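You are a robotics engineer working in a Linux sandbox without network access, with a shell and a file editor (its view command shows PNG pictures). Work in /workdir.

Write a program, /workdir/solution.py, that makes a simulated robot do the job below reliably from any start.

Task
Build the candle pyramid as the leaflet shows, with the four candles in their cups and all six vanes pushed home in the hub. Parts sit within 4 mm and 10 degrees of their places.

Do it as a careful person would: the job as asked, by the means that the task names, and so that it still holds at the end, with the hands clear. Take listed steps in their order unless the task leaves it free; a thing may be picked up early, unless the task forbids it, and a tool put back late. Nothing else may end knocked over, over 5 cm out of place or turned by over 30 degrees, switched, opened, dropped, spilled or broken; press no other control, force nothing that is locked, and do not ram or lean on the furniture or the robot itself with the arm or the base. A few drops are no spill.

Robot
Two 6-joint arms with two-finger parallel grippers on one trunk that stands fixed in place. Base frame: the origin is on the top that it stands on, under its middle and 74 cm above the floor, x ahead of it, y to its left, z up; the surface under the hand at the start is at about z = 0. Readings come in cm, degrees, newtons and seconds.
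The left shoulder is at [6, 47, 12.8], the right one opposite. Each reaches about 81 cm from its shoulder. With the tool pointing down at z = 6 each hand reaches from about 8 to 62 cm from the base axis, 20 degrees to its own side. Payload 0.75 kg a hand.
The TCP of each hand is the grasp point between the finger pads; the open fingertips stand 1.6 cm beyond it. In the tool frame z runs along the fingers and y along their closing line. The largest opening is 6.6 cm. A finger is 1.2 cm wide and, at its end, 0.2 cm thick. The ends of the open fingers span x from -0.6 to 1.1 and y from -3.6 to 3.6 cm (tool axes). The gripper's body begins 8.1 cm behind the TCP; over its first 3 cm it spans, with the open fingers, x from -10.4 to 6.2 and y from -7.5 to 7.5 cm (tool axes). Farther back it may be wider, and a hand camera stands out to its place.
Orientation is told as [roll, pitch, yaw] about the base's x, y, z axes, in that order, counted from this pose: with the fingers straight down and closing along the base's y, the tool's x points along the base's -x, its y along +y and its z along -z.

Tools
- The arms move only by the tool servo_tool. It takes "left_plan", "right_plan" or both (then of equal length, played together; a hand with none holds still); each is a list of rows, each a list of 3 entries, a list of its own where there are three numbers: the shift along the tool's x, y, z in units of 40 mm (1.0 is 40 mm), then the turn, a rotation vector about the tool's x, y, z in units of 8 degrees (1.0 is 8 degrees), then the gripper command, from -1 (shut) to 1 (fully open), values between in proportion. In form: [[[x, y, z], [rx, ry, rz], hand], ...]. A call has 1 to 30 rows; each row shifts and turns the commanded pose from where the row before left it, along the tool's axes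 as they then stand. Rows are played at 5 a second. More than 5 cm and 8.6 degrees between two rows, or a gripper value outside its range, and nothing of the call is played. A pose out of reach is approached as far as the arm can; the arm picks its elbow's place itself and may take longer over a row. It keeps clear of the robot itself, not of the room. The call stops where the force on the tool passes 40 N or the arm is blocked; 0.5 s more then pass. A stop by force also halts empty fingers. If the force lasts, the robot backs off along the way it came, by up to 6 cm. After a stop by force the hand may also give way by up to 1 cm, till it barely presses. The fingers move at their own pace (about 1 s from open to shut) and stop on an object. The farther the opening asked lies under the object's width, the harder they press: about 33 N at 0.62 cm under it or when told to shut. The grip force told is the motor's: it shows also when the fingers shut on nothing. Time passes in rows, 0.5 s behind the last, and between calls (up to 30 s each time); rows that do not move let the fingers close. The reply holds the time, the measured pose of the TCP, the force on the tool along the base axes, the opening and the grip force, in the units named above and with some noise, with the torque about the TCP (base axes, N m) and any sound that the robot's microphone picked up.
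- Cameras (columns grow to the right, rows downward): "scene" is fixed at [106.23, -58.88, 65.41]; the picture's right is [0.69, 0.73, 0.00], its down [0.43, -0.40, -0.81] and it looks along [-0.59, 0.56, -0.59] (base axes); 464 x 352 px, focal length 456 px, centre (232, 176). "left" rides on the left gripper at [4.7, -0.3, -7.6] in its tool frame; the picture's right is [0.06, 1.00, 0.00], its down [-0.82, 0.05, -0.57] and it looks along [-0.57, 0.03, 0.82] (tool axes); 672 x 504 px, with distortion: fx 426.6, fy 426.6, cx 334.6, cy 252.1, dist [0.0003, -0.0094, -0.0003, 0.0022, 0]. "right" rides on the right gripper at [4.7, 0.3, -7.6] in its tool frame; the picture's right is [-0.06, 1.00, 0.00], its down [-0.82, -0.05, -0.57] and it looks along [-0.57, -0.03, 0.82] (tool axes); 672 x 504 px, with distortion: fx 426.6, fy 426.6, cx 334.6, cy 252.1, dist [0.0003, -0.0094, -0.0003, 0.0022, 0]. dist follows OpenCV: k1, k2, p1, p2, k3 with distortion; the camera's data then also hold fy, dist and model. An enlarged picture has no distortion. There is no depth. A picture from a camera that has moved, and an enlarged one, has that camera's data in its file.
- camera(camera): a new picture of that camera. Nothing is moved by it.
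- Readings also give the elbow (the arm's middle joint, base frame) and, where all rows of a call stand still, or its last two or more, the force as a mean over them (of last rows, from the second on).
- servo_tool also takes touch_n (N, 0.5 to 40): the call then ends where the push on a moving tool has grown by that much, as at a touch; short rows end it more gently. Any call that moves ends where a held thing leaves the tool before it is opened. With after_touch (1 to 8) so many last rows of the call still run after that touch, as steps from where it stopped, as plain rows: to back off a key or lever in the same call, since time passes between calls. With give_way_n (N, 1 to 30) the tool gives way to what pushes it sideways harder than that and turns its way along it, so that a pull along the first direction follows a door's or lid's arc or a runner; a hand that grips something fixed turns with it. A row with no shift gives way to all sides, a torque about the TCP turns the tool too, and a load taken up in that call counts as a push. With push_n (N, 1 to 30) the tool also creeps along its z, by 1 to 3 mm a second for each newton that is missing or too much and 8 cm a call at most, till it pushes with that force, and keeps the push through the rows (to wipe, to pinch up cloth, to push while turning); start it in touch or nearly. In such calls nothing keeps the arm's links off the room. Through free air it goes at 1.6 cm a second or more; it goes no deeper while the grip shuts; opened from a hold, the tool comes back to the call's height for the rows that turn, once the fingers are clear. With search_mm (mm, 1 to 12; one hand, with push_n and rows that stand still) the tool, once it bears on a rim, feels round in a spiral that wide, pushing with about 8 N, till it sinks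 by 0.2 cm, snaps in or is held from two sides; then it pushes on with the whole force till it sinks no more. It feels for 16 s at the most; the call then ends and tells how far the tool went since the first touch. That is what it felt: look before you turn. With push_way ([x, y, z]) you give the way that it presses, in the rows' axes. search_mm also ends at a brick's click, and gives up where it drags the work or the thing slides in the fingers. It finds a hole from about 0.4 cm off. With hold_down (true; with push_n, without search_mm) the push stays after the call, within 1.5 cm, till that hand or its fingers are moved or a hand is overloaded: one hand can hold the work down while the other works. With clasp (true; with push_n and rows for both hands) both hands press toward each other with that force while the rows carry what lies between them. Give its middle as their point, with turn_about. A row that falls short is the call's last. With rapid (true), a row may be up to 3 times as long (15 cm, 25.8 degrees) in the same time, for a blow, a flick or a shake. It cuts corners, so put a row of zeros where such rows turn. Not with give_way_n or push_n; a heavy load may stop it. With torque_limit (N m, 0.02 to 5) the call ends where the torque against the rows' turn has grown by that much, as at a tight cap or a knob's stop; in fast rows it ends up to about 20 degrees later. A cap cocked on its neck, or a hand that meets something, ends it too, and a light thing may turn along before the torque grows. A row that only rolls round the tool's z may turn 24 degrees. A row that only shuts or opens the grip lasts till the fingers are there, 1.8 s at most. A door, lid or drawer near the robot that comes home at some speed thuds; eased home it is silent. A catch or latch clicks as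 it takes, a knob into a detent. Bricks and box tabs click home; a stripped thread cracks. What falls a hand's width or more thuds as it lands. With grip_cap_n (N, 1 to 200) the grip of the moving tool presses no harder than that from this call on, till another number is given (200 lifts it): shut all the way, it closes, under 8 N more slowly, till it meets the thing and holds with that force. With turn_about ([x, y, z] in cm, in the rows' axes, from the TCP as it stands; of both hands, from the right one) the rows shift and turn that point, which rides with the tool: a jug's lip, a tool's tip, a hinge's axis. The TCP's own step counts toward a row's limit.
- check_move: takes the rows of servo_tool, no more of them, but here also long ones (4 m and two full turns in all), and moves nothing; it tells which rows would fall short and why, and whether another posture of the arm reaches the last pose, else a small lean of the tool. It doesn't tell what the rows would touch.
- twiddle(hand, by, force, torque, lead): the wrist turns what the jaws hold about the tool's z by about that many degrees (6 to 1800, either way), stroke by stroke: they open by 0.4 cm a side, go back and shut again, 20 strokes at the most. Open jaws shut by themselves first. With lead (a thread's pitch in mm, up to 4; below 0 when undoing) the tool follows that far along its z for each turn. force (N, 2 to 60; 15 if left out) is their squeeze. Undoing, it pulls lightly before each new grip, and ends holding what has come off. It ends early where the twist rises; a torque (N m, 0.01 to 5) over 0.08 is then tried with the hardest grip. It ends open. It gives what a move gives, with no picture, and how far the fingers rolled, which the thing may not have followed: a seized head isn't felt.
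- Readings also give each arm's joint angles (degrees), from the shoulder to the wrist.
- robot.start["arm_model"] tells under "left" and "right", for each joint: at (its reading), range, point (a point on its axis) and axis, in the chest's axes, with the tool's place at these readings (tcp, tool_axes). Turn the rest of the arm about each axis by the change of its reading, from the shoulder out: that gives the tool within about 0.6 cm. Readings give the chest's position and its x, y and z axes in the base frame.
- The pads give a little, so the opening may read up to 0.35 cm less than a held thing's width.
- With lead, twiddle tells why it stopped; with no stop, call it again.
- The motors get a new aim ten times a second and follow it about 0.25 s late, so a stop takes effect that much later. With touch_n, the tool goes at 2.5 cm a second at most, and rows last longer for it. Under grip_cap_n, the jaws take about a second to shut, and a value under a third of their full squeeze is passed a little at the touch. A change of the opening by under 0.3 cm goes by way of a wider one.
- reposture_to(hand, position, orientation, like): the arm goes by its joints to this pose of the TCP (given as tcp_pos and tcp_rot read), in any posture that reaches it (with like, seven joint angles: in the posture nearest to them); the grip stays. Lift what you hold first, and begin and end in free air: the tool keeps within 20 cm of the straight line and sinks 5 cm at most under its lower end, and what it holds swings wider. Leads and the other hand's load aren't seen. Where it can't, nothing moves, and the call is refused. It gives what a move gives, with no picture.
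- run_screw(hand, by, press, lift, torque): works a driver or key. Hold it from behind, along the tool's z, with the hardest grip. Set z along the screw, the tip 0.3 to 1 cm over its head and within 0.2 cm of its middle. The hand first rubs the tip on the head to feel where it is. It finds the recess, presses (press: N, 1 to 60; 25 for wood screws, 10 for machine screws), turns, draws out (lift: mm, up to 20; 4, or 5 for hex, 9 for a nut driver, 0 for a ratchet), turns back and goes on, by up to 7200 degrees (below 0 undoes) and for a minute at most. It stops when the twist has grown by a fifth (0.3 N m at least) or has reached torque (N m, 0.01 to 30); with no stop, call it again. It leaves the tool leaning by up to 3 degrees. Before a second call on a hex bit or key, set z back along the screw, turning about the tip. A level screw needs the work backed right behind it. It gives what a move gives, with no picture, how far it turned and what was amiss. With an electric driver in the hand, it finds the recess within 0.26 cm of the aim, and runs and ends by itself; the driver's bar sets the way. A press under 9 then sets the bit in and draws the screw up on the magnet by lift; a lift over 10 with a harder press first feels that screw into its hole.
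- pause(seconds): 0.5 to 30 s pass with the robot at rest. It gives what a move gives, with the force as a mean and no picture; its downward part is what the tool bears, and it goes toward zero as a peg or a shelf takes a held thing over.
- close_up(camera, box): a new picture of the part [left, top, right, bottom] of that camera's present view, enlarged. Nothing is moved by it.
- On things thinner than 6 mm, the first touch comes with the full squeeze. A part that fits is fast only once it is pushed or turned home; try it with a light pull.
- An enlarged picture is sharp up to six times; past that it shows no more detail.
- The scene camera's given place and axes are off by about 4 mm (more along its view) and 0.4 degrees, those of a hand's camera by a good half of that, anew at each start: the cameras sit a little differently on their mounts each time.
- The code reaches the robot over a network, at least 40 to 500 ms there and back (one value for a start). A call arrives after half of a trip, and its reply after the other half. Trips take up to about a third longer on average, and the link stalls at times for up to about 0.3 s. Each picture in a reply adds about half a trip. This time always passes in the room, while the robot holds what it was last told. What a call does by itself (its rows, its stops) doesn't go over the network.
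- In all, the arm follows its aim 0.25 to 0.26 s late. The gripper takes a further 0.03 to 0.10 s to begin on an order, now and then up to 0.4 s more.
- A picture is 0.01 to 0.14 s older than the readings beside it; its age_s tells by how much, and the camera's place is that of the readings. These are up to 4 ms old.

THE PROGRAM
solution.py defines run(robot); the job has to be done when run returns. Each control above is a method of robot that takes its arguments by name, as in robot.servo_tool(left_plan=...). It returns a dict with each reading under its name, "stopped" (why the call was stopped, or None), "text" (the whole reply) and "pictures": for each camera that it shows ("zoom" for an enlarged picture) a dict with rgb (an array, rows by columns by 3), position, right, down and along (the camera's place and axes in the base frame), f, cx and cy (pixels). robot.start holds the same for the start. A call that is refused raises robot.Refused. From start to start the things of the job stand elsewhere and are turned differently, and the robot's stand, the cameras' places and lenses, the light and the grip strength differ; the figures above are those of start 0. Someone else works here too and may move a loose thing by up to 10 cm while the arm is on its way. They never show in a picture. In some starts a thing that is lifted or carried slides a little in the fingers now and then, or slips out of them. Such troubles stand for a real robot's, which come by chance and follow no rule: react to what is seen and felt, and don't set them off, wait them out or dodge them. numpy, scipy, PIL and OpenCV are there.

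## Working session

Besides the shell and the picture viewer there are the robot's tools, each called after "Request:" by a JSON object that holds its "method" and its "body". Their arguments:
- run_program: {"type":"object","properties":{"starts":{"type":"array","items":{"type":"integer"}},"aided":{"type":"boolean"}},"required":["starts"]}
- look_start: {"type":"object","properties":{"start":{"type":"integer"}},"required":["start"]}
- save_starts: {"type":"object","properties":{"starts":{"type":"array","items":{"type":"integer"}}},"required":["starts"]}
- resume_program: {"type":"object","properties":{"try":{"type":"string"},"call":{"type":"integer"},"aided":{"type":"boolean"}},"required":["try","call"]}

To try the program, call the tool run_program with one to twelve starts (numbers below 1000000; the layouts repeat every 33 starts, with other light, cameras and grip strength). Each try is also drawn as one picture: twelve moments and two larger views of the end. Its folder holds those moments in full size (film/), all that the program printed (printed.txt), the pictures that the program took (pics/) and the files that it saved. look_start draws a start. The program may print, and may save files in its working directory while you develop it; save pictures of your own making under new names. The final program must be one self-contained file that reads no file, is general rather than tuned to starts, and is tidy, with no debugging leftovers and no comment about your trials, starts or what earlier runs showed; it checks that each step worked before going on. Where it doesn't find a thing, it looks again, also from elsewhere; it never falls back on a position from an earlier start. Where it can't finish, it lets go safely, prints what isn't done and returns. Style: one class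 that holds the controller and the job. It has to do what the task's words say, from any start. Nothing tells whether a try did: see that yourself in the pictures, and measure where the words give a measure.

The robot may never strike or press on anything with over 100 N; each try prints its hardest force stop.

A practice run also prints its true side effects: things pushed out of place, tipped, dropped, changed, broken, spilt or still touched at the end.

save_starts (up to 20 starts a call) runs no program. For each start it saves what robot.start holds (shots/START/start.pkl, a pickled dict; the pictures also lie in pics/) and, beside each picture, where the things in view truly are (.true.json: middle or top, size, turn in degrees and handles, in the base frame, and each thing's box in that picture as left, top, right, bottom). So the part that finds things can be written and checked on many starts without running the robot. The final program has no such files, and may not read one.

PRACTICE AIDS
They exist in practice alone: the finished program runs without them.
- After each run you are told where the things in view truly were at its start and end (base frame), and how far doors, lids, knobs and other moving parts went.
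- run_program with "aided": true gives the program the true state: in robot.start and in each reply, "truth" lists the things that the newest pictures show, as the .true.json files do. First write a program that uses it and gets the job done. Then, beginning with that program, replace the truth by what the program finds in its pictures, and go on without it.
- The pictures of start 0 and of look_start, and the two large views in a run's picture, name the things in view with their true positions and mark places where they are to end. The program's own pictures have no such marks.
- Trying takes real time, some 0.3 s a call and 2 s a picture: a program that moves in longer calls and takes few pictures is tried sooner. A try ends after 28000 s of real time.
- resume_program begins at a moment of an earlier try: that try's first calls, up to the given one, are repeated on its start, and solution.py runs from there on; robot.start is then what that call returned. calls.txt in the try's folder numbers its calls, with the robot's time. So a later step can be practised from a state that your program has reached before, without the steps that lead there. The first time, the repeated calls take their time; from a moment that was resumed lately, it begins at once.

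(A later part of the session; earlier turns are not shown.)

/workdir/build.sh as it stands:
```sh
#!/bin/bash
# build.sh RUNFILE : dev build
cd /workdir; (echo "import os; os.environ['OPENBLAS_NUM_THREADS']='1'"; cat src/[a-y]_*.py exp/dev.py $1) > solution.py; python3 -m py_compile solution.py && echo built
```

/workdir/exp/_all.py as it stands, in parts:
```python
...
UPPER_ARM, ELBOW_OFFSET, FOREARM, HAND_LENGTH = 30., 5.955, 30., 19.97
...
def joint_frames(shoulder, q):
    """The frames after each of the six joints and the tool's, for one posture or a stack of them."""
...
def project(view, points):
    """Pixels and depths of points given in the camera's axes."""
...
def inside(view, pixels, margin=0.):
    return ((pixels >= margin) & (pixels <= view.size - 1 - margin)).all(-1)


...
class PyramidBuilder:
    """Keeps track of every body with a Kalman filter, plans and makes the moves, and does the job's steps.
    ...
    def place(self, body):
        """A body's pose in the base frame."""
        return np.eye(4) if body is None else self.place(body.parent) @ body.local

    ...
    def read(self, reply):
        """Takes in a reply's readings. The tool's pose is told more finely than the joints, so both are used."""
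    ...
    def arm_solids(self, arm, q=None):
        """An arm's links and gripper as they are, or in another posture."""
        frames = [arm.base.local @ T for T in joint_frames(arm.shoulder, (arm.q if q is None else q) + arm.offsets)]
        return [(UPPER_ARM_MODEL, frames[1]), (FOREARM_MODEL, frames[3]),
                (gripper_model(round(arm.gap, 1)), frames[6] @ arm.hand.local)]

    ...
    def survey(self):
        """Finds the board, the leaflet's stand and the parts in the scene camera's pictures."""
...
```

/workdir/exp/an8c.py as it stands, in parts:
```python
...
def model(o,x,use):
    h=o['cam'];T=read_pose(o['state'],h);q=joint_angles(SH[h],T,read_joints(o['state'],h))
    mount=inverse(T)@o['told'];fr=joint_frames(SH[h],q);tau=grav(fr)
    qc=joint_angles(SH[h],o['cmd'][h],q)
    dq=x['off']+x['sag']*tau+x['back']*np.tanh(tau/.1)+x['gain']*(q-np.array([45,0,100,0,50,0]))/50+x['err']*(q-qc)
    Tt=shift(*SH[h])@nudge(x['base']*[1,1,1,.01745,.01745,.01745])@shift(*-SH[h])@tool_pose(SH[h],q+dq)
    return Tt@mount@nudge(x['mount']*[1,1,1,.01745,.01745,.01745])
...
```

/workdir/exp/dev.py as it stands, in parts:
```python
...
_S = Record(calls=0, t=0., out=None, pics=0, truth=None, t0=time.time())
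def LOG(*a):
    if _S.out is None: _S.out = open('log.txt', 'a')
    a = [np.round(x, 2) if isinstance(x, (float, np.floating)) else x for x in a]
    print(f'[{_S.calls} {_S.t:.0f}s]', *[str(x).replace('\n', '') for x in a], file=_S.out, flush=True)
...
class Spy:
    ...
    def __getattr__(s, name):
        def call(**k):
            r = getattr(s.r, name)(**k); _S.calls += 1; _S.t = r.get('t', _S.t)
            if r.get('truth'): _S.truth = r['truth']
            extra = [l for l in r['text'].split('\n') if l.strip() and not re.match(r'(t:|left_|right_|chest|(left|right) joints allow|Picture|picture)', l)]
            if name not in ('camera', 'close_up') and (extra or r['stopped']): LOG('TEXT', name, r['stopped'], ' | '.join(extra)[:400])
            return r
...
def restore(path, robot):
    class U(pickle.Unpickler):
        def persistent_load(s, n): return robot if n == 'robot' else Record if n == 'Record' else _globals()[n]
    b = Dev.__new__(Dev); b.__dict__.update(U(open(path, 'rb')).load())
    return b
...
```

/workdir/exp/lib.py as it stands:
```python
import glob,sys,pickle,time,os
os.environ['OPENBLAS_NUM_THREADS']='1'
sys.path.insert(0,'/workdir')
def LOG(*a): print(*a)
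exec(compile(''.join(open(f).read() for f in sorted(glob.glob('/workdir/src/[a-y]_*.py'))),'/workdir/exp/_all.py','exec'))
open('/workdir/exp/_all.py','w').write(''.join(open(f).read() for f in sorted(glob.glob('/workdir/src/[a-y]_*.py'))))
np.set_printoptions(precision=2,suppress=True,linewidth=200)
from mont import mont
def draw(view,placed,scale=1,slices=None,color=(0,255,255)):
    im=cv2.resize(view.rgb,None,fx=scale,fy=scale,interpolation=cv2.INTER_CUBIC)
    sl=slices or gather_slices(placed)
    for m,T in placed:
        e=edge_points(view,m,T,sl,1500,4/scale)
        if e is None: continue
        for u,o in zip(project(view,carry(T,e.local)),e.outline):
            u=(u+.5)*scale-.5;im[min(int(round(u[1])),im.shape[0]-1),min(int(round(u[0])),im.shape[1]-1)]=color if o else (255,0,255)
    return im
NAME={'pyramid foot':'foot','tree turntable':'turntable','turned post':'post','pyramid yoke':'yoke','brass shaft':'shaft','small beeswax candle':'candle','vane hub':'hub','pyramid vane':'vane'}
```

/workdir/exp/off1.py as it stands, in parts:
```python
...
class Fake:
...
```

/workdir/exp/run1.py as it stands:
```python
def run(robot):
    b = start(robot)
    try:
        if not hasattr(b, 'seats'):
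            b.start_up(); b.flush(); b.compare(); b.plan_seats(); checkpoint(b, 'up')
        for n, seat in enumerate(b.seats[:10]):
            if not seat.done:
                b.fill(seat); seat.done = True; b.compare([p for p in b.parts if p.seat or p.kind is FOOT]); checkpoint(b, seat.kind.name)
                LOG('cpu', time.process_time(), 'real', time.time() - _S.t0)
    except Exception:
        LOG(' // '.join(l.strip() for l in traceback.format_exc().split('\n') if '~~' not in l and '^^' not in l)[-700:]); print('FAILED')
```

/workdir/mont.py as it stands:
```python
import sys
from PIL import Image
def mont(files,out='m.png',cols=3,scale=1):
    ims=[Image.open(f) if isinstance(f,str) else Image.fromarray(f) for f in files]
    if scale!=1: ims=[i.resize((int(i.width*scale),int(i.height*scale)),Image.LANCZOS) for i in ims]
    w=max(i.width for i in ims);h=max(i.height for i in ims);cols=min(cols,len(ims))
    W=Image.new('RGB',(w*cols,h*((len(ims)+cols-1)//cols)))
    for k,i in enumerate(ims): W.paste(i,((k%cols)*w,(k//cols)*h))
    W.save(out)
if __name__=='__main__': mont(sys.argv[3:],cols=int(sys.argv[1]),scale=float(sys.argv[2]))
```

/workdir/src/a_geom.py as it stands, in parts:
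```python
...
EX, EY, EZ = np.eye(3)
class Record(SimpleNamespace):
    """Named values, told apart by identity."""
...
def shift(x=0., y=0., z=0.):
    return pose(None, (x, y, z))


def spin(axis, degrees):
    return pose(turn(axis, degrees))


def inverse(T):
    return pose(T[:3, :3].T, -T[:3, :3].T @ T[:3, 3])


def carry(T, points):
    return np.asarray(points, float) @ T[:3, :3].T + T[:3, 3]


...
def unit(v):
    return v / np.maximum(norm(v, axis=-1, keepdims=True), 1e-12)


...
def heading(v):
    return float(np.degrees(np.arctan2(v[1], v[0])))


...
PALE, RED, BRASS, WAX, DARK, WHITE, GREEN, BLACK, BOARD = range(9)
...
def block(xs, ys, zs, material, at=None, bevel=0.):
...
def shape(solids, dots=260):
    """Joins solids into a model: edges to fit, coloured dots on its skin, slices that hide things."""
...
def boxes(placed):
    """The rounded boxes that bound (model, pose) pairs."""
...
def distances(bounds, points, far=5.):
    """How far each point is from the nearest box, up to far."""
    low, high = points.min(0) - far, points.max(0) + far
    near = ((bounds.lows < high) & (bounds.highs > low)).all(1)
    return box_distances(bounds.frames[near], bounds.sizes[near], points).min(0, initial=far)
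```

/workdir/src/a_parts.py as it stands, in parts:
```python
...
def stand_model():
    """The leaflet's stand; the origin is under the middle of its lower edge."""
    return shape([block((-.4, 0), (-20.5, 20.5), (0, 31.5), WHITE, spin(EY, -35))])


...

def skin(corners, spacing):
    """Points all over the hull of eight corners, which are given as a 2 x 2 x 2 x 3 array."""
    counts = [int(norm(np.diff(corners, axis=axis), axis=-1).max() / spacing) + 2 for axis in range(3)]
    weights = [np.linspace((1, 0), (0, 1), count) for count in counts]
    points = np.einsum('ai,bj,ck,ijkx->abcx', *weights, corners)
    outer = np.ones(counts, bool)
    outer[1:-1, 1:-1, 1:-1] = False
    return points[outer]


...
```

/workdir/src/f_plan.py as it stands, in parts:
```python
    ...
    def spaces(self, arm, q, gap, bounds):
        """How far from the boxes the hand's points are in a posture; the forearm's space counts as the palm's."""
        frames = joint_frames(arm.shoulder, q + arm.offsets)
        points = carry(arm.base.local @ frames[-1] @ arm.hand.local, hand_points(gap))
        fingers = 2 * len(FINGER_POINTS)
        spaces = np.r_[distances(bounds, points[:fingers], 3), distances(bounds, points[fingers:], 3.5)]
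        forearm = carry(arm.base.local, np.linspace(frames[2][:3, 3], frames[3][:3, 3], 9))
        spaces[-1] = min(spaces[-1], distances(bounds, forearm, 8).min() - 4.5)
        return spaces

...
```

```bash
cd /workdir; grep -v "  look" runs/018_start0/log.txt | cut -c1-420 | tail -42; ls runs/018_start0
```

```text
[96 146s] cpu 20.61 real 254.71
[96 146s] plan post right 1.5 True
[97 154s] TEXT servo_tool None hardest press of base, trunk or arm so far: 48 N
[98 158s] TEXT servo_tool None hardest press of base, trunk or arm so far: 48 N
[101 159s] TEXT servo_tool None hardest press of base, trunk or arm so far: 48 N
[102 160s] TEXT servo_tool None hardest press of base, trunk or arm so far: 48 N
[103 161s] TEXT servo_tool None hardest press of base, trunk or arm so far: 48 N
[104 162s] TEXT servo_tool None hardest press of base, trunk or arm so far: 48 N
[105 164s] TEXT servo_tool None hardest press of base, trunk or arm so far: 48 N
[106 165s] TEXT servo_tool None hardest press of base, trunk or arm so far: 48 N
[107 166s] TEXT servo_tool None hardest press of base, trunk or arm so far: 48 N
[108 167s] TEXT servo_tool None hardest press of base, trunk or arm so far: 48 N
[109 168s] TEXT servo_tool None hardest press of base, trunk or arm so far: 48 N
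[110 169s] TEXT servo_tool None hardest press of base, trunk or arm so far: 48 N
[110 169s] gripped post 1.48 1.58 33.1
[111 171s] TEXT servo_tool None hardest press of base, trunk or arm so far: 48 N
[113 178s] TEXT servo_tool None hardest press of base, trunk or arm so far: 48 N
[114 182s] TEXT servo_tool None hardest press of base, trunk or arm so far: 48 N
[117 186s] TEXT servo_tool None hardest press of base, trunk or arm so far: 48 N
[118 186s] doubt [0.02 0.02 0.02]
[118 186s] TRUTH foot [48.0, -2.0, 2.9] t0 d[ 0.1  -0.15  0.16] | post [48.1, -8.2, 12.4] t179 d[ 0.04 -0.11  0.23] | 
[119 188s] TEXT servo_tool None hardest press of base, trunk or arm so far: 48 N
[120 189s] TEXT servo_tool None the right upper arm leant on something, up to 12 N | hardest press of base, trunk or arm so far: 48 N
[120 189s] peck 1.3 [[-0.01  0.07  0.9 ]] [-0.6, -1.3, 3.1]
[121 190s] TEXT servo_tool None the right upper arm leant on something, up to 18 N | hardest press of base, trunk or arm so far: 48 N
[121 190s] down [[0.01 0.09 0.42]] [-2.5, -6.2, 5.4]
[124 190s] doubt [0.02 0.02 0.02]
[124 190s] TRUTH foot [48.0, -2.0, 2.9] t0 d[ 0.11 -0.15  0.16] | post [48.1, -8.2, 10.3] t180 d[ 0.02 -0.15  0.23] | 
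[124 190s] in [[0.02 0.04 0.4 ]]
[125 193s] TEXT servo_tool None the right upper arm leant on something, up to 20 N | hardest press of base, trunk or arm so far: 48 N
[126 195s] TEXT servo_tool None the right upper arm leant on something, up to 26 N | hardest press of base, trunk or arm so far: 48 N
[128 195s] left [ 0.14 -0.    0.16  0.    0.01 -0.04]
[128 195s] TRUTH foot [48.0, -2.0, 2.9] t0 d[ 0.12 -0.15  0.16] | turntable [48.1, -2.0, 5.4] t0 d[ 0.09 -0.11  0.17] | post [48.1, -8.2, 10.0] t180 d[ 0.16 -0.24  0.3 ] | post [48.0, 4.2, 10.0] t0 d[ 0.83 -0.88  1.28] | 
[128 195s] cpu 23.24 real 347.29
[128 195s] plan yoke left 2.62 True
[129 204s] TEXT servo_tool None the right upper arm leant on something, up to 26 N | hardest press of base, trunk or arm so far: 48 N
[132 207s] TEXT servo_tool None the right upper arm leant on something, up to 23 N | hardest press of base, trunk or arm so far: 48 N
[133 208s] TEXT servo_tool None the right upper arm leant on something, up to 22 N | hardest press of base, trunk or arm so far: 48 N
[134 209s] TEXT servo_tool None the right upper arm leant on something, up to 22 N | hardest press of base, trunk or arm so far: 48 N
[134 209s] gripped yoke 2.31 2.4 33.0
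[135 211s] TEXT servo_tool None the right upper arm leant on something, up to 22 N | hardest press of base, trunk or arm so far: 48 N
[136 211s] Traceback (most recent call last): // File "solution.py", line 2001, in run // b.fill(seat); seat.done = True; b.compare([p for p in b.parts if p.seat or p.kind is FOOT]); checkpoint(b, seat.kind.name) // File "solution.py", line 1853, in fill // return self.insert(plan.arm, seat, goal) // File "solution.py", line 1813, in insert // self.reach(arm, [hand(norm(station.way)), hand(0)]) // File "solution.py",
calls.txt
ck_0022_up.pkl
ck_0044_turntable.pkl
ck_0096_post.pkl
ck_0128_post.pkl
film
film.png
log.txt
moves.txt
ov
pics
printed.txt
solution.py
```

View /workdir/runs/018_start0/film.png

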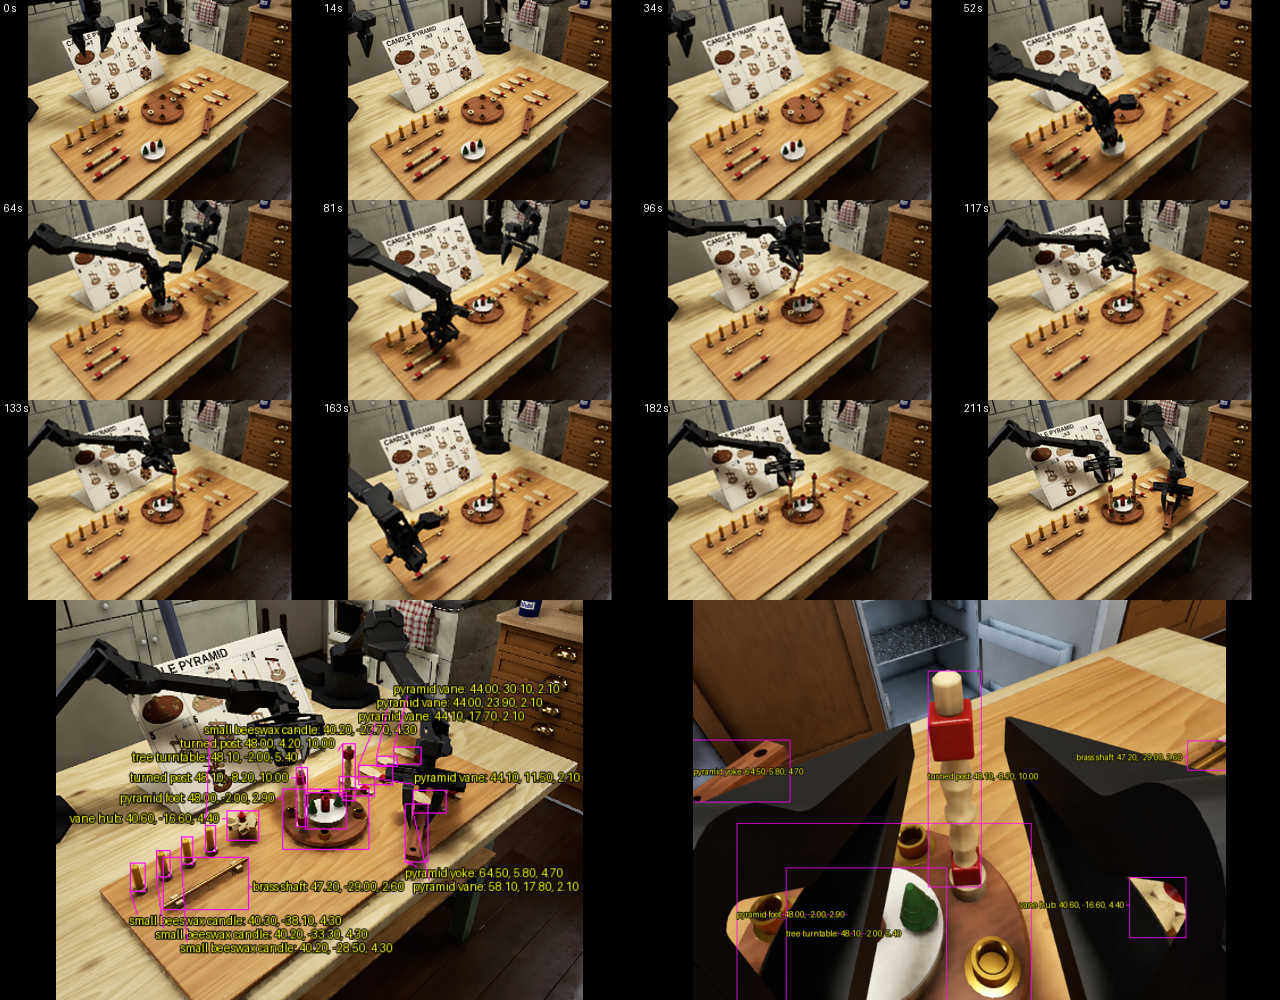

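```bash
cd /workdir; sed -n '/^\[44 /,/^\[97 /p' runs/018_start0/log.txt | sed 's/servo_tool None //; s/hardest press of base, trunk or arm so far/HP/' | grep -v "TEXT HP" | cut -c1-200 | tail -75; tail -1 runs/018_start0/log.txt | cut -c400-
```

```text
[44 69s]   look left f661 foot:+0.85/z2.1/s0.6 turntable:+0.91/z1.5/s0.5
[44 69s] left [ 0.03  0.01  0.02 -0.    0.    0.  ]
[44 69s] TRUTH foot [48.0, -2.0, 2.9] t0 d[ 0.   -0.21  0.18] | turntable [48.1, -2.0, 5.4] t0 d[-0.02 -0.17  0.2 ] | 
[44 69s] cpu 17.33 real 116.5
[44 69s] plan post right 1.69 True
[46 75s]   look right f427 post:+0.94/z1.6/s0.9
[47 75s]   look scene f2159 post:+0.88/z1.9/s0.8
[51 81s] gripped post 1.46 1.58 33.2
[53 82s]   look right f427 post:+0.92/z1.4/s0.7
[57 98s]   look right f427 post:+0.87/z1.2/s0.7
[58 98s]   look scene f2317 foot:+0.96/z0.3/s0.6 post:+0.94/z3.6/s0.7
[60 103s]   look left f939 foot:+0.83/z1.3/s0.3 post:+0.90/z1.8/s0.4
[62 106s]   look left f939 foot:+0.81/z1.0/s0.4 post:+0.91/z1.8/s0.7
[62 106s] doubt [0.03 0.03 0.02]
[62 106s] TRUTH foot [48.0, -2.0, 2.9] t0 d[ 0.09 -0.19  0.16] | post [47.2, 4.4, 12.7] t5 d[-0.   -0.16  0.19] | 
[63 108s] TEXT the right forearm leant on something, up to 17 N
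[64 110s] TEXT the right forearm leant on something, up to 25 N
[64 110s] peck 1.3 [[0.08 0.16 1.98]] [-1.9, -6.4, 5.9]
[65 111s] TEXT the right forearm leant on something, up to 25 N
[66 113s] TEXT the right forearm leant on something, up to 25 N
[66 113s] peck 1.3 [[ 0.04 -0.03  1.68]] [-1.1, -4.4, 5.1]
[67 114s] TEXT the right forearm leant on something, up to 25 N
[68 116s] TEXT the right forearm leant on something, up to 27 N | HP: 31 N
[68 116s] peck 1.3 [[0.08 0.15 1.81]] [-2.2, -6.3, 6.6]
[69 117s] TEXT the right forearm leant on something, up to 27 N | HP: 31 N
[70 117s]   look right f427 post:+0.87/z0.5/s0.8
[71 117s]   look scene f2332 foot:+0.95/z0.5/s0.6 post:+0.95/z3.6/s0.7
[72 117s]   look left f948 foot:+0.87/z1.3/s0.3 post:+0.92/z1.8/s0.7
[72 117s] doubt [0.03 0.03 0.02]
[72 117s] TRUTH foot [48.0, -2.0, 2.9] t0 d[ 0.08 -0.18  0.16] | post [48.0, 4.2, 12.3] t1 d[-0.01 -0.21  0.16] | 
[73 119s] TEXT the right forearm leant on something, up to 24 N | HP: 31 N
[74 121s] TEXT the right forearm leant on something, up to 28 N | HP: 33 N
[74 121s] peck 1.3 [[0.16 0.19 2.11]] [-3.4, -10.9, 6.6]
[75 122s] TEXT the right forearm leant on something, up to 28 N | HP: 34 N
[76 124s] TEXT the right forearm leant on something, up to 30 N | HP: 38 N
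[76 124s] peck 1.3 [[0.21 0.24 2.25]] [-5.0, -11.7, 7.0]
[77 125s] TEXT the right forearm leant on something, up to 30 N | HP: 39 N
[78 128s] TEXT the right forearm leant on something, up to 32 N | HP: 42 N
[78 128s] peck 1.3 [[0.13 0.23 1.9 ]] [-3.5, -8.6, 6.5]
[79 128s] TEXT the right forearm leant on something, up to 32 N | HP: 42 N
[80 128s]   look right f427 post:+0.89/z0.6/s0.8
[81 128s]   look scene f2318 foot:+0.95/z0.2/s0.6 post:+0.95/z2.3/s0.7
[82 128s]   look left f944 foot:+0.84/z1.5/s0.3 post:+0.91/z0.8/s0.6
[82 128s] doubt [0.03 0.03 0.02]
[82 128s] TRUTH foot [48.0, -2.0, 2.9] t0 d[ 0.09 -0.18  0.16] | post [48.0, 4.1, 12.4] t1 d[ 0.04 -0.18  0.18] | 
[83 131s] TEXT the right forearm leant on something, up to 29 N | HP: 42 N
[84 133s] TEXT the right forearm leant on something, up to 31 N | HP: 42 N
[84 133s] peck 1.3 [[0.14 0.13 2.06]] [-5.0, -11.7, 7.5]
[85 134s] TEXT the right forearm leant on something, up to 31 N | HP: 42 N
[86 136s] TEXT the right forearm leant on something, up to 32 N | HP: 43 N
[86 136s] peck 1.3 [[0.2  0.18 1.95]] [-4.6, -12.1, 7.1]
[87 137s] TEXT the right forearm leant on something, up to 33 N | HP: 43 N
[88 139s] TEXT the right forearm leant on something, up to 32 N | HP: 43 N
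[88 139s] peck 1.3 [[0.06 0.15 1.86]] [-4.9, -12.0, 8.5]
[89 141s] TEXT the right forearm leant on something, up to 34 N | HP: 46 N
[89 141s] down [[0.15 0.28 1.6 ]] [-6.5, -16.0, 9.1]
[90 141s]   look right f427 post:+0.83/z0.4/s0.8
[91 141s]   look scene f2359 foot:+0.95/z0.4/s0.6 post:+0.94/z1.5/s0.7
[92 141s]   look left f954 foot:+0.82/z1.6/s0.3 post:+0.90/z1.2/s0.6
[92 141s] doubt [0.03 0.02 0.02]
[92 141s] TRUTH foot [48.0, -2.0, 2.9] t0 d[ 0.08 -0.17  0.16] | post [48.0, 4.3, 11.5] t2 d[ 0.04 -0.18  0.17] | 
[92 141s] in [[0.13 0.27 1.58]]
[93 144s] TEXT the right forearm leant on something, up to 35 N | HP: 47 N
[94 146s] TEXT the right forearm leant on something, up to 35 N | HP: 48 N
[95 146s]   look scene f1476 foot:+0.90/z0.9/s0.6 post:+0.70/z5.3/s0.7
[96 146s]   look left f1057 foot:+0.85/z1.4/s0.5 post:-0.24/z2.3/s0.8
[96 146s] left [ 0.2  -0.01  1.26  0.11  0.09  0.01]
[96 146s] TRUTH foot [48.0, -2.0, 2.9] t0 d[ 0.09 -0.18  0.16] | turntable [48.1, -2.0, 5.4] t0 d[ 0.06 -0.14  0.17] | post [48.0, 4.2, 10.0] t0 d[ 0.79 -0.91  1.29] | 
[96 146s] cpu 20.61 real 254.71
[96 146s] plan post right 1.5 True
/ File "solution.py", line 1679, in reach // self.go(arm, postures[0]) // File "solution.py", line 1627, in go // raise Trouble(f'the {arm.name} arm cannot reach that far') // <run_path>.Trouble: the left arm cannot reach that far // 
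```

```bash
cd /workdir; ls runs/018_start0/film; python3 -c "
import json
d=json.load(open('shots/0/pics/000_scene.true.json')) if __import__('os').path.exists('shots/0/pics/000_scene.true.json') else None
import glob;print(glob.glob('shots/0/**',recursive=True)[:12])
for t in (d if isinstance(d,list) else d.get('things',d)): print(t['name'],t.get('centre'),t.get('size'))
" | head -30
```

```text
00_0s.png
01_14s.png
02_34s.png
03_52s.png
04_64s.png
05_81s.png
06_96s.png
07_117s.png
08_133s.png
09_163s.png
10_182s.png
11_211s.png
['shots/0/', 'shots/0/start.pkl', 'shots/0/pics', 'shots/0/pics/000_scene.png', 'shots/0/pics/000_left.json', 'shots/0/pics/000_left.png', 'shots/0/pics/000_scene.json', 'shots/0/pics/000_scene.true.json', 'shots/0/pics/000_right.true.json', 'shots/0/pics/000_right.png', 'shots/0/pics/000_left.true.json', 'shots/0/pics/000_right.json']
pyramid foot [48.0, -2.0, 2.9] [17.3, 17.3, 3.0]
tree turntable [62.0, -19.8, 3.8] [8.0, 8.0, 4.8]
turned post [53.2, -33.5, 2.2] [1.6, 1.6, 13.7]
turned post [58.2, -33.4, 2.2] [1.6, 1.6, 13.7]
pyramid yoke [64.5, 5.7, 2.0] [15.6, 2.4, 1.2]
brass shaft [47.2, -29.0, 2.6] [0.8, 0.8, 17.0]
small beeswax candle [40.3, -38.1, 4.3] [1.4, 1.4, 5.8]
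small beeswax candle [40.2, -33.3, 4.3] [1.4, 1.4, 5.8]
small beeswax candle [40.2, -28.5, 4.3] [1.4, 1.4, 5.8]
small beeswax candle [40.2, -23.7, 4.3] [1.4, 1.4, 5.8]
vane hub [40.6, -16.6, 4.4] [5.9, 5.9, 6.0]
pyramid vane [44.1, 11.5, 2.1] [3.0, 1.4, 9.0]
pyramid vane [44.1, 17.7, 2.1] [3.0, 1.4, 9.0]
pyramid vane [44.0, 23.9, 2.1] [3.0, 1.4, 9.0]
pyramid vane [44.0, 30.1, 2.1] [3.0, 1.4, 9.0]
pyramid vane [58.1, 17.8, 2.1] [3.0, 1.4, 9.0]
```

```bash
cd /workdir/exp; cat > ck.py <<'E'
from lib import *
import lib,io
exec(open('/workdir/exp/dev.py').read().replace("def LOG(*a):","def _LOG(*a):"),lib.__dict__)
from lib import *
def load(path):
    return lib.restore(path,None)
E
cat > t1.py <<'E'
from ck import *
import __main__
b=load('/workdir/runs/018_start0/ck_0128_post.pkl')
a=b.right;print(a.q,a.offsets,b.place(b.stand))
fr=[a.base.local@T for T in joint_frames(a.shoulder,a.q+a.offsets)]
for f in fr: print(f[:3,3])
bd=boxes([(b.stand.model,b.place(b.stand))])
print(distances(bd,np.linspace(fr[2][:3,3],fr[3][:3,3],16),20))
print(distances(bd,np.linspace(fr[1][:3,3],fr[2][:3,3],16),20))
print(carry(b.place(b.stand),b.stand.model.corners))
E
python3 t1.py; cd ..; python3 mont.py 2 2 runs/018_start0/film/08_133s.png runs/018_start0/film/11_211s.png
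```

```text
[ 67.21  47.38  60.79 -76.81  92.62 -71.9 ] [-0.32 -0.4   0.07 -1.18  2.3   1.25] [[ 1.   -0.02 -0.   27.92]
 [ 0.02  1.   -0.   -0.34]
 [ 0.    0.    1.   -0.13]
 [ 0.    0.    0.    1.  ]]
[  6.53 -46.74  12.53]
[  6.53 -46.74  12.53]
[ 16.6  -22.84  28.74]
[27.63  3.54 19.66]
[27.63  3.54 19.66]
[27.63  3.54 19.66]
[44.46 -6.64 16.19]
[ 7.31  7.37  7.65  7.92  8.2   8.47  8.74  9.02  9.29  9.57  9.84 10.11 10.39 10.66 10.94 11.21]
[20.   20.   20.   20.   19.98 18.14 16.33 14.56 12.87 11.25  9.74  8.42  7.4   6.81  6.78  7.31]
[[ 27.93 -20.84  -0.4 ]
 [ 28.26 -20.84  -0.17]
 [ 27.58  20.16  -0.09]
 [ 27.25  20.15  -0.32]
 [  9.79 -21.2   25.35]
 [ 10.12 -21.19  25.58]
 [  9.44  19.8   25.66]
 [  9.11  19.8   25.43]]
```

View /workdir/m.png

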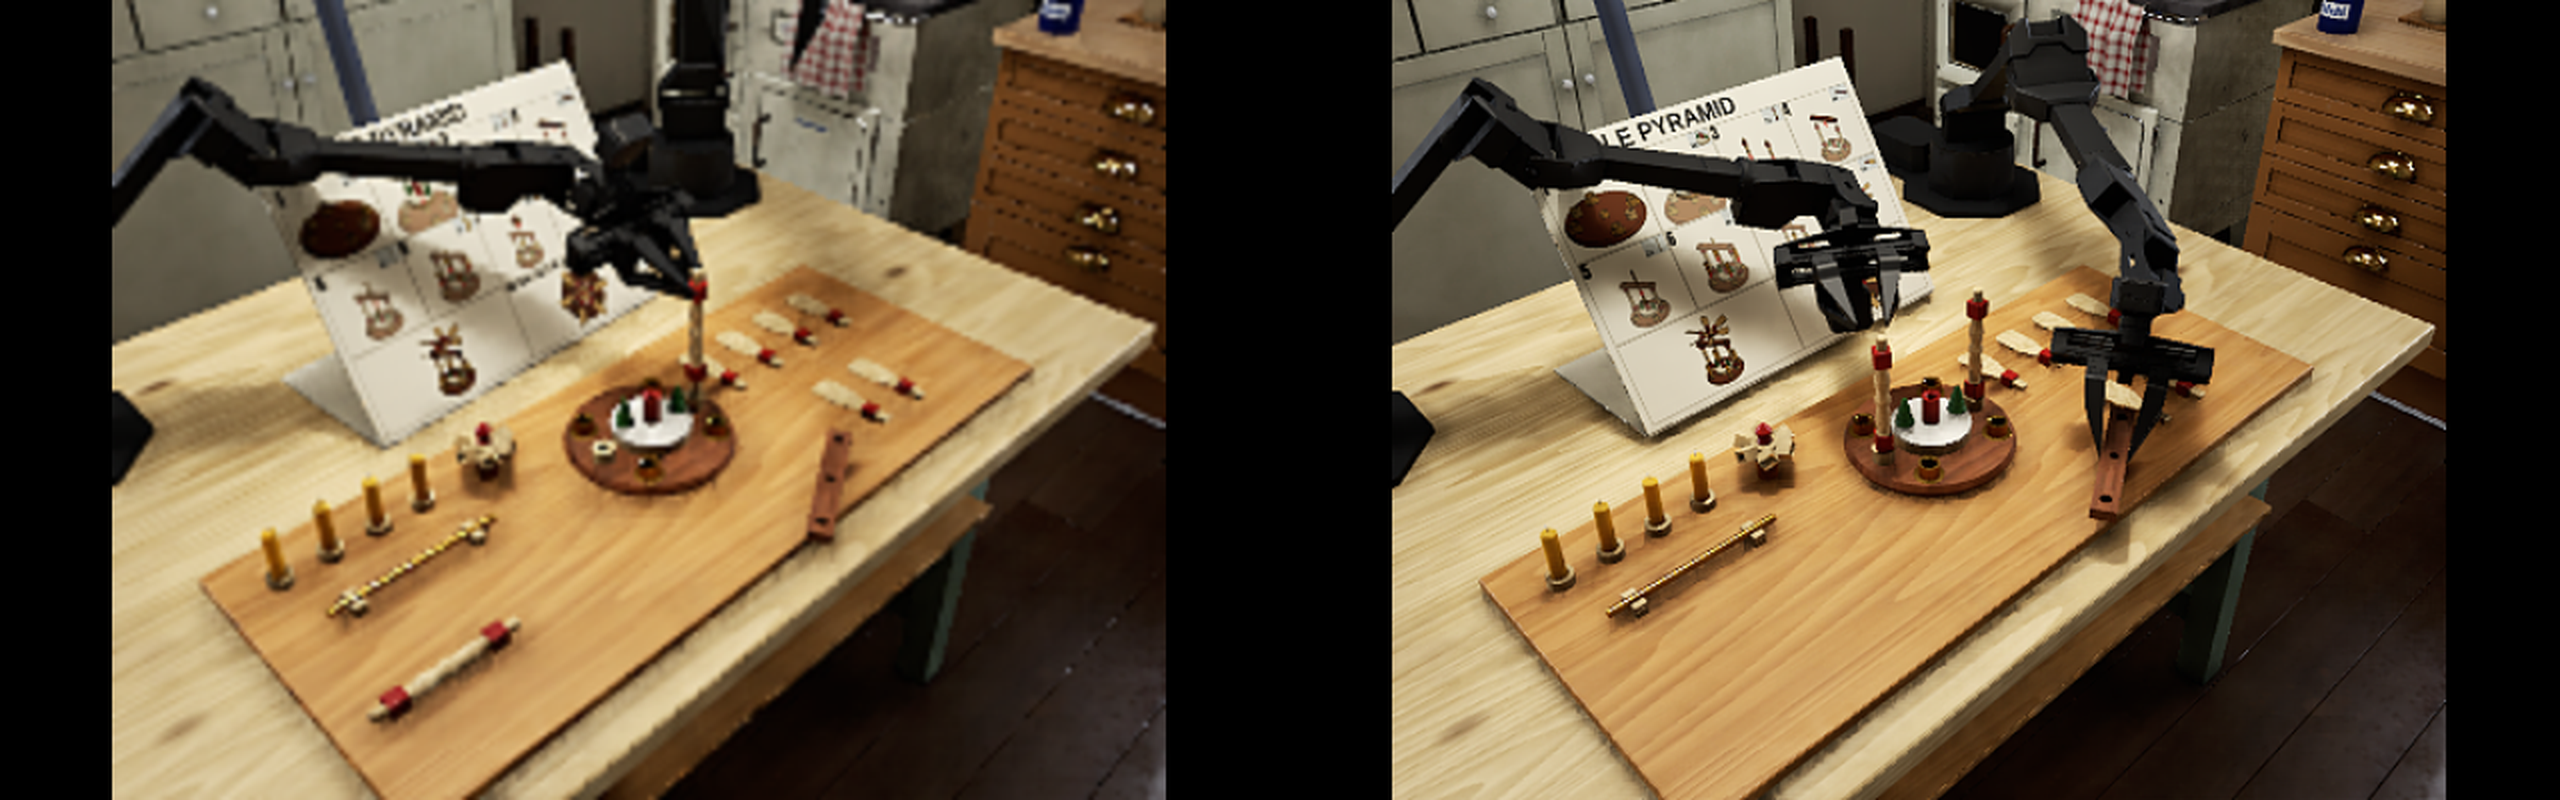

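```bash
cd /workdir/exp; cat > t1.py <<'E'
from ck import *
import json
b=load('/workdir/runs/018_start0/ck_0128_post.pkl')
im=cv2.imread('/workdir/runs/018_start0/film/11_211s.png')[...,::-1];print(im.shape)
L=b.scene.lens
k=im.shape[0]/352
v=Record(rgb=im.copy(),size=np.array(im.shape[1::-1]),f=L.f*k,fy=L.fy*k,cx=im.shape[1]/2-.5,cy=im.shape[0]/2-.5,dist=None,cast=(0,0))
eye=inverse(b.place(b.scene))
S=[(b.stand.model,b.place(b.stand))]+b.arm_solids(b.right)
o=v.rgb
o=cv2.resize(o,None,fx=3.5,fy=3.5,interpolation=cv2.INTER_CUBIC);o=(255*(o/255.)**.55).astype(np.uint8)
for m,T in S[:3]:
    for e in m.edges:
        p=((project(v,carry(eye@T,e[:2]))+.5)*3.5).astype(int);cv2.line(o,tuple(map(int,p[0])),tuple(map(int,p[1])),(0,255,255),1)
cv2.imwrite('/workdir/m.png',o[:800,:1200,::-1])
E
python3 t1.py
```

```text
(400, 640, 3)
```

View /workdir/m.png

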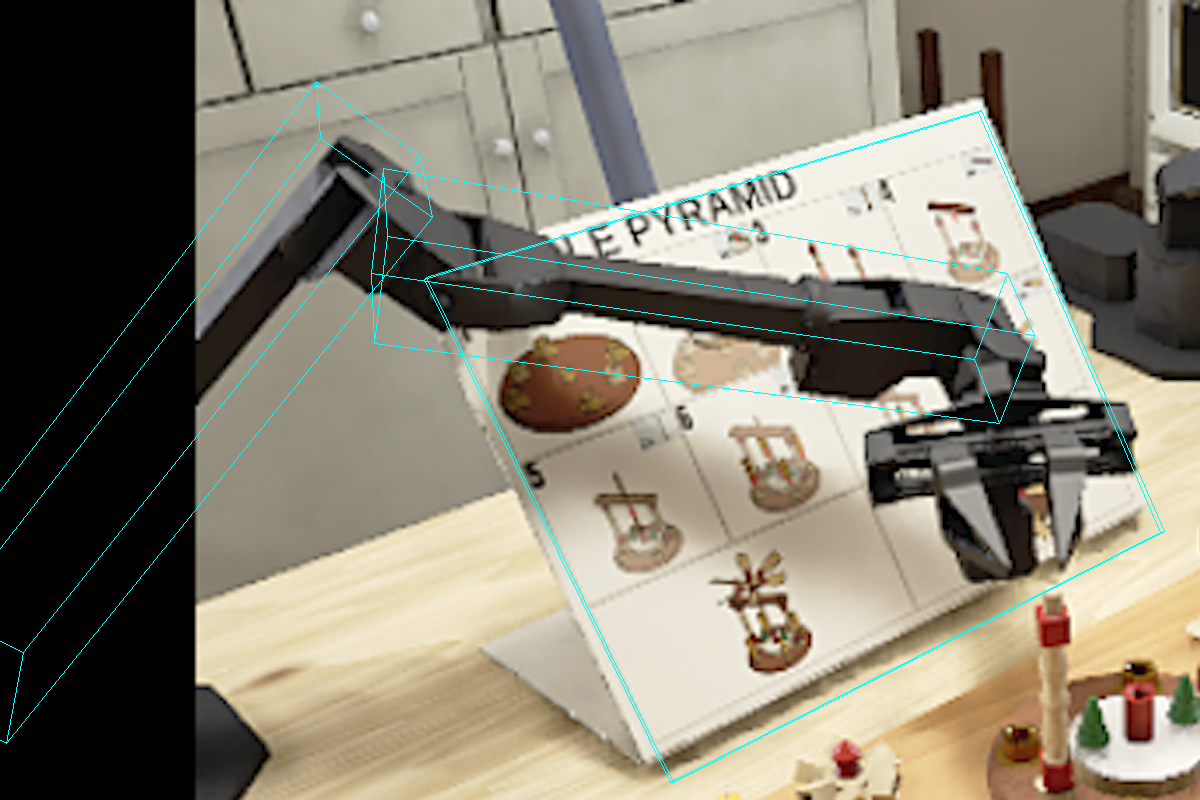

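```bash
cd /workdir/exp; cat > t1.py <<'E'
from off1 import *
import lib
lib.LOG=lambda *a:None
ims=[]
for r in (100,101,104,107,113,123,125,129):
    f=Fake(r);b=PyramidBuilder(f);V=[];pan=b.panorama
    b.panorama=lambda:(V.append(pan()),V[-1])[1]
    b.search=lambda *a:None
    b.survey()
    eye=inverse(b.place(b.scene));v=V[0]
    o=v.rgb.copy()
    for e in b.stand.model.edges:
        p=((project(v,carry(eye@b.place(b.stand),e[:2]))+.5)).astype(int);cv2.line(o,tuple(map(int,p[0])),tuple(map(int,p[1])),(0,0,255),1)
    c=project(v,carry(eye@b.place(b.stand),b.stand.model.middle)).astype(int)
    o=cv2.getRectSubPix(o,(600,520),tuple(map(float,c)));ims.append(o);print(r,b.place(b.scene)[:3,3],b.place(b.stand)[:3,3])
cv2.imwrite('/workdir/m.png',cv2.resize(np.vstack([np.hstack(ims[:4]),np.hstack(ims[4:])]),None,fx=.75,fy=.75,interpolation=cv2.INTER_AREA)[...,::-1])
E
python3 t1.py
```

```text
100 [88.52 59.4  75.32] [28.82  2.55  0.01]
101 [79.91 58.72 84.9 ] [34.87  4.05 -0.03]
104 [110.15 -54.33  61.2 ] [30.59 10.29 -0.03]
107 [ 70.25 -76.35  67.46] [30.4   6.51  0.05]
113 [84.78 54.23 84.08] [31.28 13.65  0.07]
123 [ 70.22 -59.69  80.52] [31.16 -1.63  0.08]
125 [65.11 62.67 83.94] [29.26  7.21  0.02]
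129 [ 81.68 -46.83  88.76] [32.42 -1.48  0.07]
```

View /workdir/m.png

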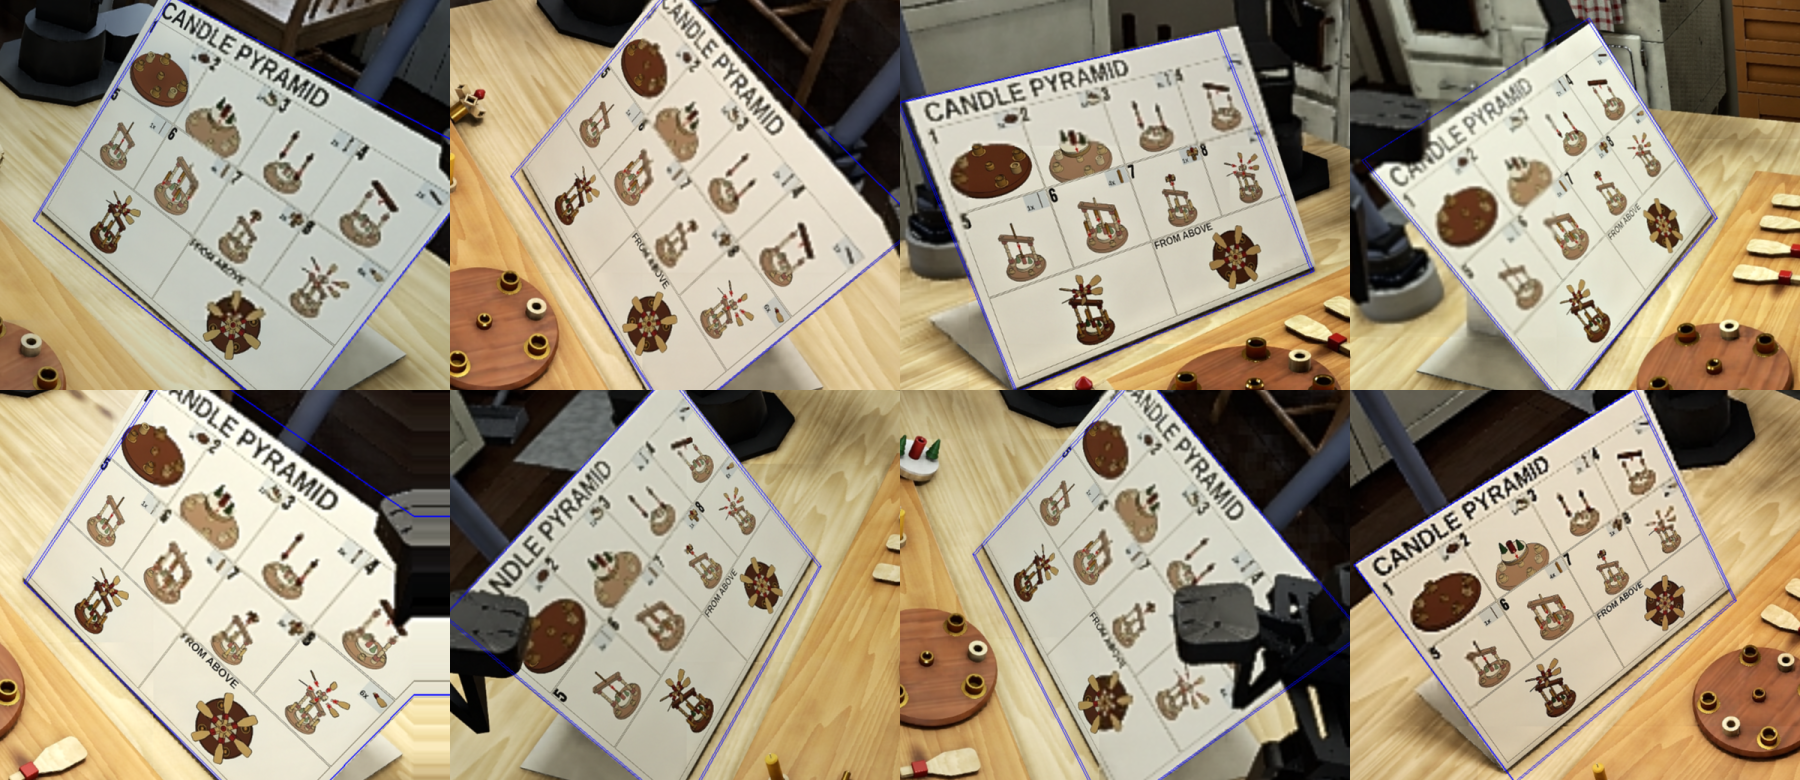

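```bash
cd /workdir/exp; cat > t1.py <<'E'
from off1 import *
import lib
from scipy.optimize import minimize
lib.LOG=lambda *a:None
D=[]
for r in (100,101,104,107,113,123,125,129):
    f=Fake(r);b=PyramidBuilder(f);V=[];pan=b.panorama
    b.panorama=lambda:(V.append(pan()),V[-1])[1]
    b.search=lambda *a:None
    b.survey();v=V[0]
    eye=inverse(b.place(b.scene));T=b.place(b.stand)
    rgb=v.rgb.astype(np.float32);pts=project(v,carry(eye@T,b.stand.model.dots)).astype(int);pts=pts[inside(v,pts)]
    ref=np.median(rgb[pts[:,1],pts[:,0]],0)
    lg=np.log(rgb+6)-np.log(ref+6)
    w=np.exp(-((lg[...,0]-lg[...,2])/.1)**2-(lg.mean(2)/.3)**2)
    D.append((v,eye,w,[T[0,3],T[1,3],heading(T[:3,0])]))
def quad(g,p):
    W,H,tl,z0=g
    return carry(shift(p[0],p[1],z0)@spin(EZ,p[2])@spin(EY,-tl),[(0,-W/2,0),(0,W/2,0),(0,W/2,H),(0,-W/2,H)])
def sc(g,p,d,M,s):
    v,eye=d[:2];c=project(v,carry(eye,quad(g,p)));tot=0
    for k in range(4):
        a,b_=c[k],c[(k+1)%4];t=np.linspace(.03,.97,40)[:,None];P=a+(b_-a)*t;n=unit(np.array([(b_-a)[1],-(b_-a)[0]]));n*=np.sign(n@(c.mean(0)-a))
        ok=inside(v,P,3)
        f=lambda Q:cv2.remap(M,Q[None].astype(np.float32),None,cv2.INTER_LINEAR,borderMode=cv2.BORDER_REPLICATE)[0]
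        tot+=((f(P+n*s)-f(P-n*s))*ok).mean()
    return tot
g=np.array([41,31,33,.3]);ps=[np.array(d[3]) for d in D]
for s in (14,8,4,2.5):
    Ms=[cv2.GaussianBlur(d[2],(0,0),s*.7) for d in D]
    def inner(g):
        t=0
        for i,d in enumerate(D):
            r=minimize(lambda p:-sc(g,p,d,Ms[i],s),ps[i],method='Nelder-Mead',options=dict(xatol=.02,fatol=.002,initial_simplex=ps[i]+np.r_[np.zeros((1,3)),np.eye(3)*s/10]));ps[i]=r.x;t+=r.fun
        return t
    r=minimize(inner,g,method='Nelder-Mead',options=dict(xatol=.05,fatol=.01,maxfev=70,initial_simplex=g+np.r_[np.zeros((1,4)),np.diag([1,1,3,.6])*s/10]));g=r.x;print(s,g,r.fun)
print(np.array(ps),[round(sc(g,ps[i],d,Ms[i],s),1) for i,d in enumerate(D)])
E
python3 t1.py
```

```text
14 [42.2  30.14 29.83  0.61] -18.149704694747925
8 [41.94 30.03 29.79  0.91] -19.15385603904724
4 [41.8  29.86 30.09  1.1 ] -19.69614028930664
2.5 [41.76 29.86 30.09  1.13] -19.083498239517212
[[28.71  2.76  3.72]
 [34.8   4.37 -2.31]
 [31.31  9.78 -2.61]
 [30.61  5.65 -5.46]
 [31.8  13.72  2.07]
 [29.88 -1.12 -1.73]
 [27.75  6.68  4.33]
 [30.91 -0.94 -6.91]] [np.float32(2.6), np.float32(2.5), np.float32(2.8), np.float32(2.6), np.float32(1.8), np.float32(2.3), np.float32(2.4), np.float32(2.1)]
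```

```bash
cd /workdir; python3 - <<'E'
p='src/a_parts.py';s=open(p).read()
s=s.replace("block((-.4, 0), (-20.5, 20.5), (0, 31.5), WHITE, spin(EY, -35))","block((-.3, 0), (-20.95, 20.95), (0, 29.8), WHITE, shift(z=1.1) @ spin(EY, -30))")
open(p,'w').write(s)
p='src/f_plan.py';s=open(p).read()
s=s.replace('''        forearm = carry(arm.base.local, np.linspace(frames[2][:3, 3], frames[3][:3, 3], 9))
        spaces[-1] = min(spaces[-1], distances(bounds, forearm, 8).min() - 4.5)''','''        links = np.concatenate([carry(frames[1], UPPER_ARM_POINTS), carry(frames[3], FOREARM_POINTS)])
        spaces[-1] = min(spaces[-1], distances(bounds, carry(arm.base.local, links), 8).min() - LINK_RADIUS)''').replace("the forearm's space counts","the links' space counts")
open(p,'w').write(s)
p='src/a_parts.py';s=open(p).read()
s=s.replace('''

def skin(corners''','''UPPER_ARM_POINTS = np.linspace(UPPER_ARM / 2, UPPER_ARM, 6)[:, None] * EZ
FOREARM_POINTS, LINK_RADIUS = np.linspace(-FOREARM, 0, 11)[:, None] * EZ, 4.8


def skin(corners''')
open(p,'w').write(s)
p='exp/dev.py';s=open(p).read()
s=s.replace("|Picture|picture)'","|Picture|picture|hardest press|stops so far)'")
open(p,'w').write(s)
E
cd exp; python3 off1.py 107 | head -3;python3 off1.py 113 | head -3; cd ..; ./build.sh exp/run1.py
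```

```text
board 0.8638860949457597
board 0.8590622605603494
stand 0.9104738268177318
board 0.813503108542777
board 0.9048611196080212
stand 0.6300890519828226
built
```

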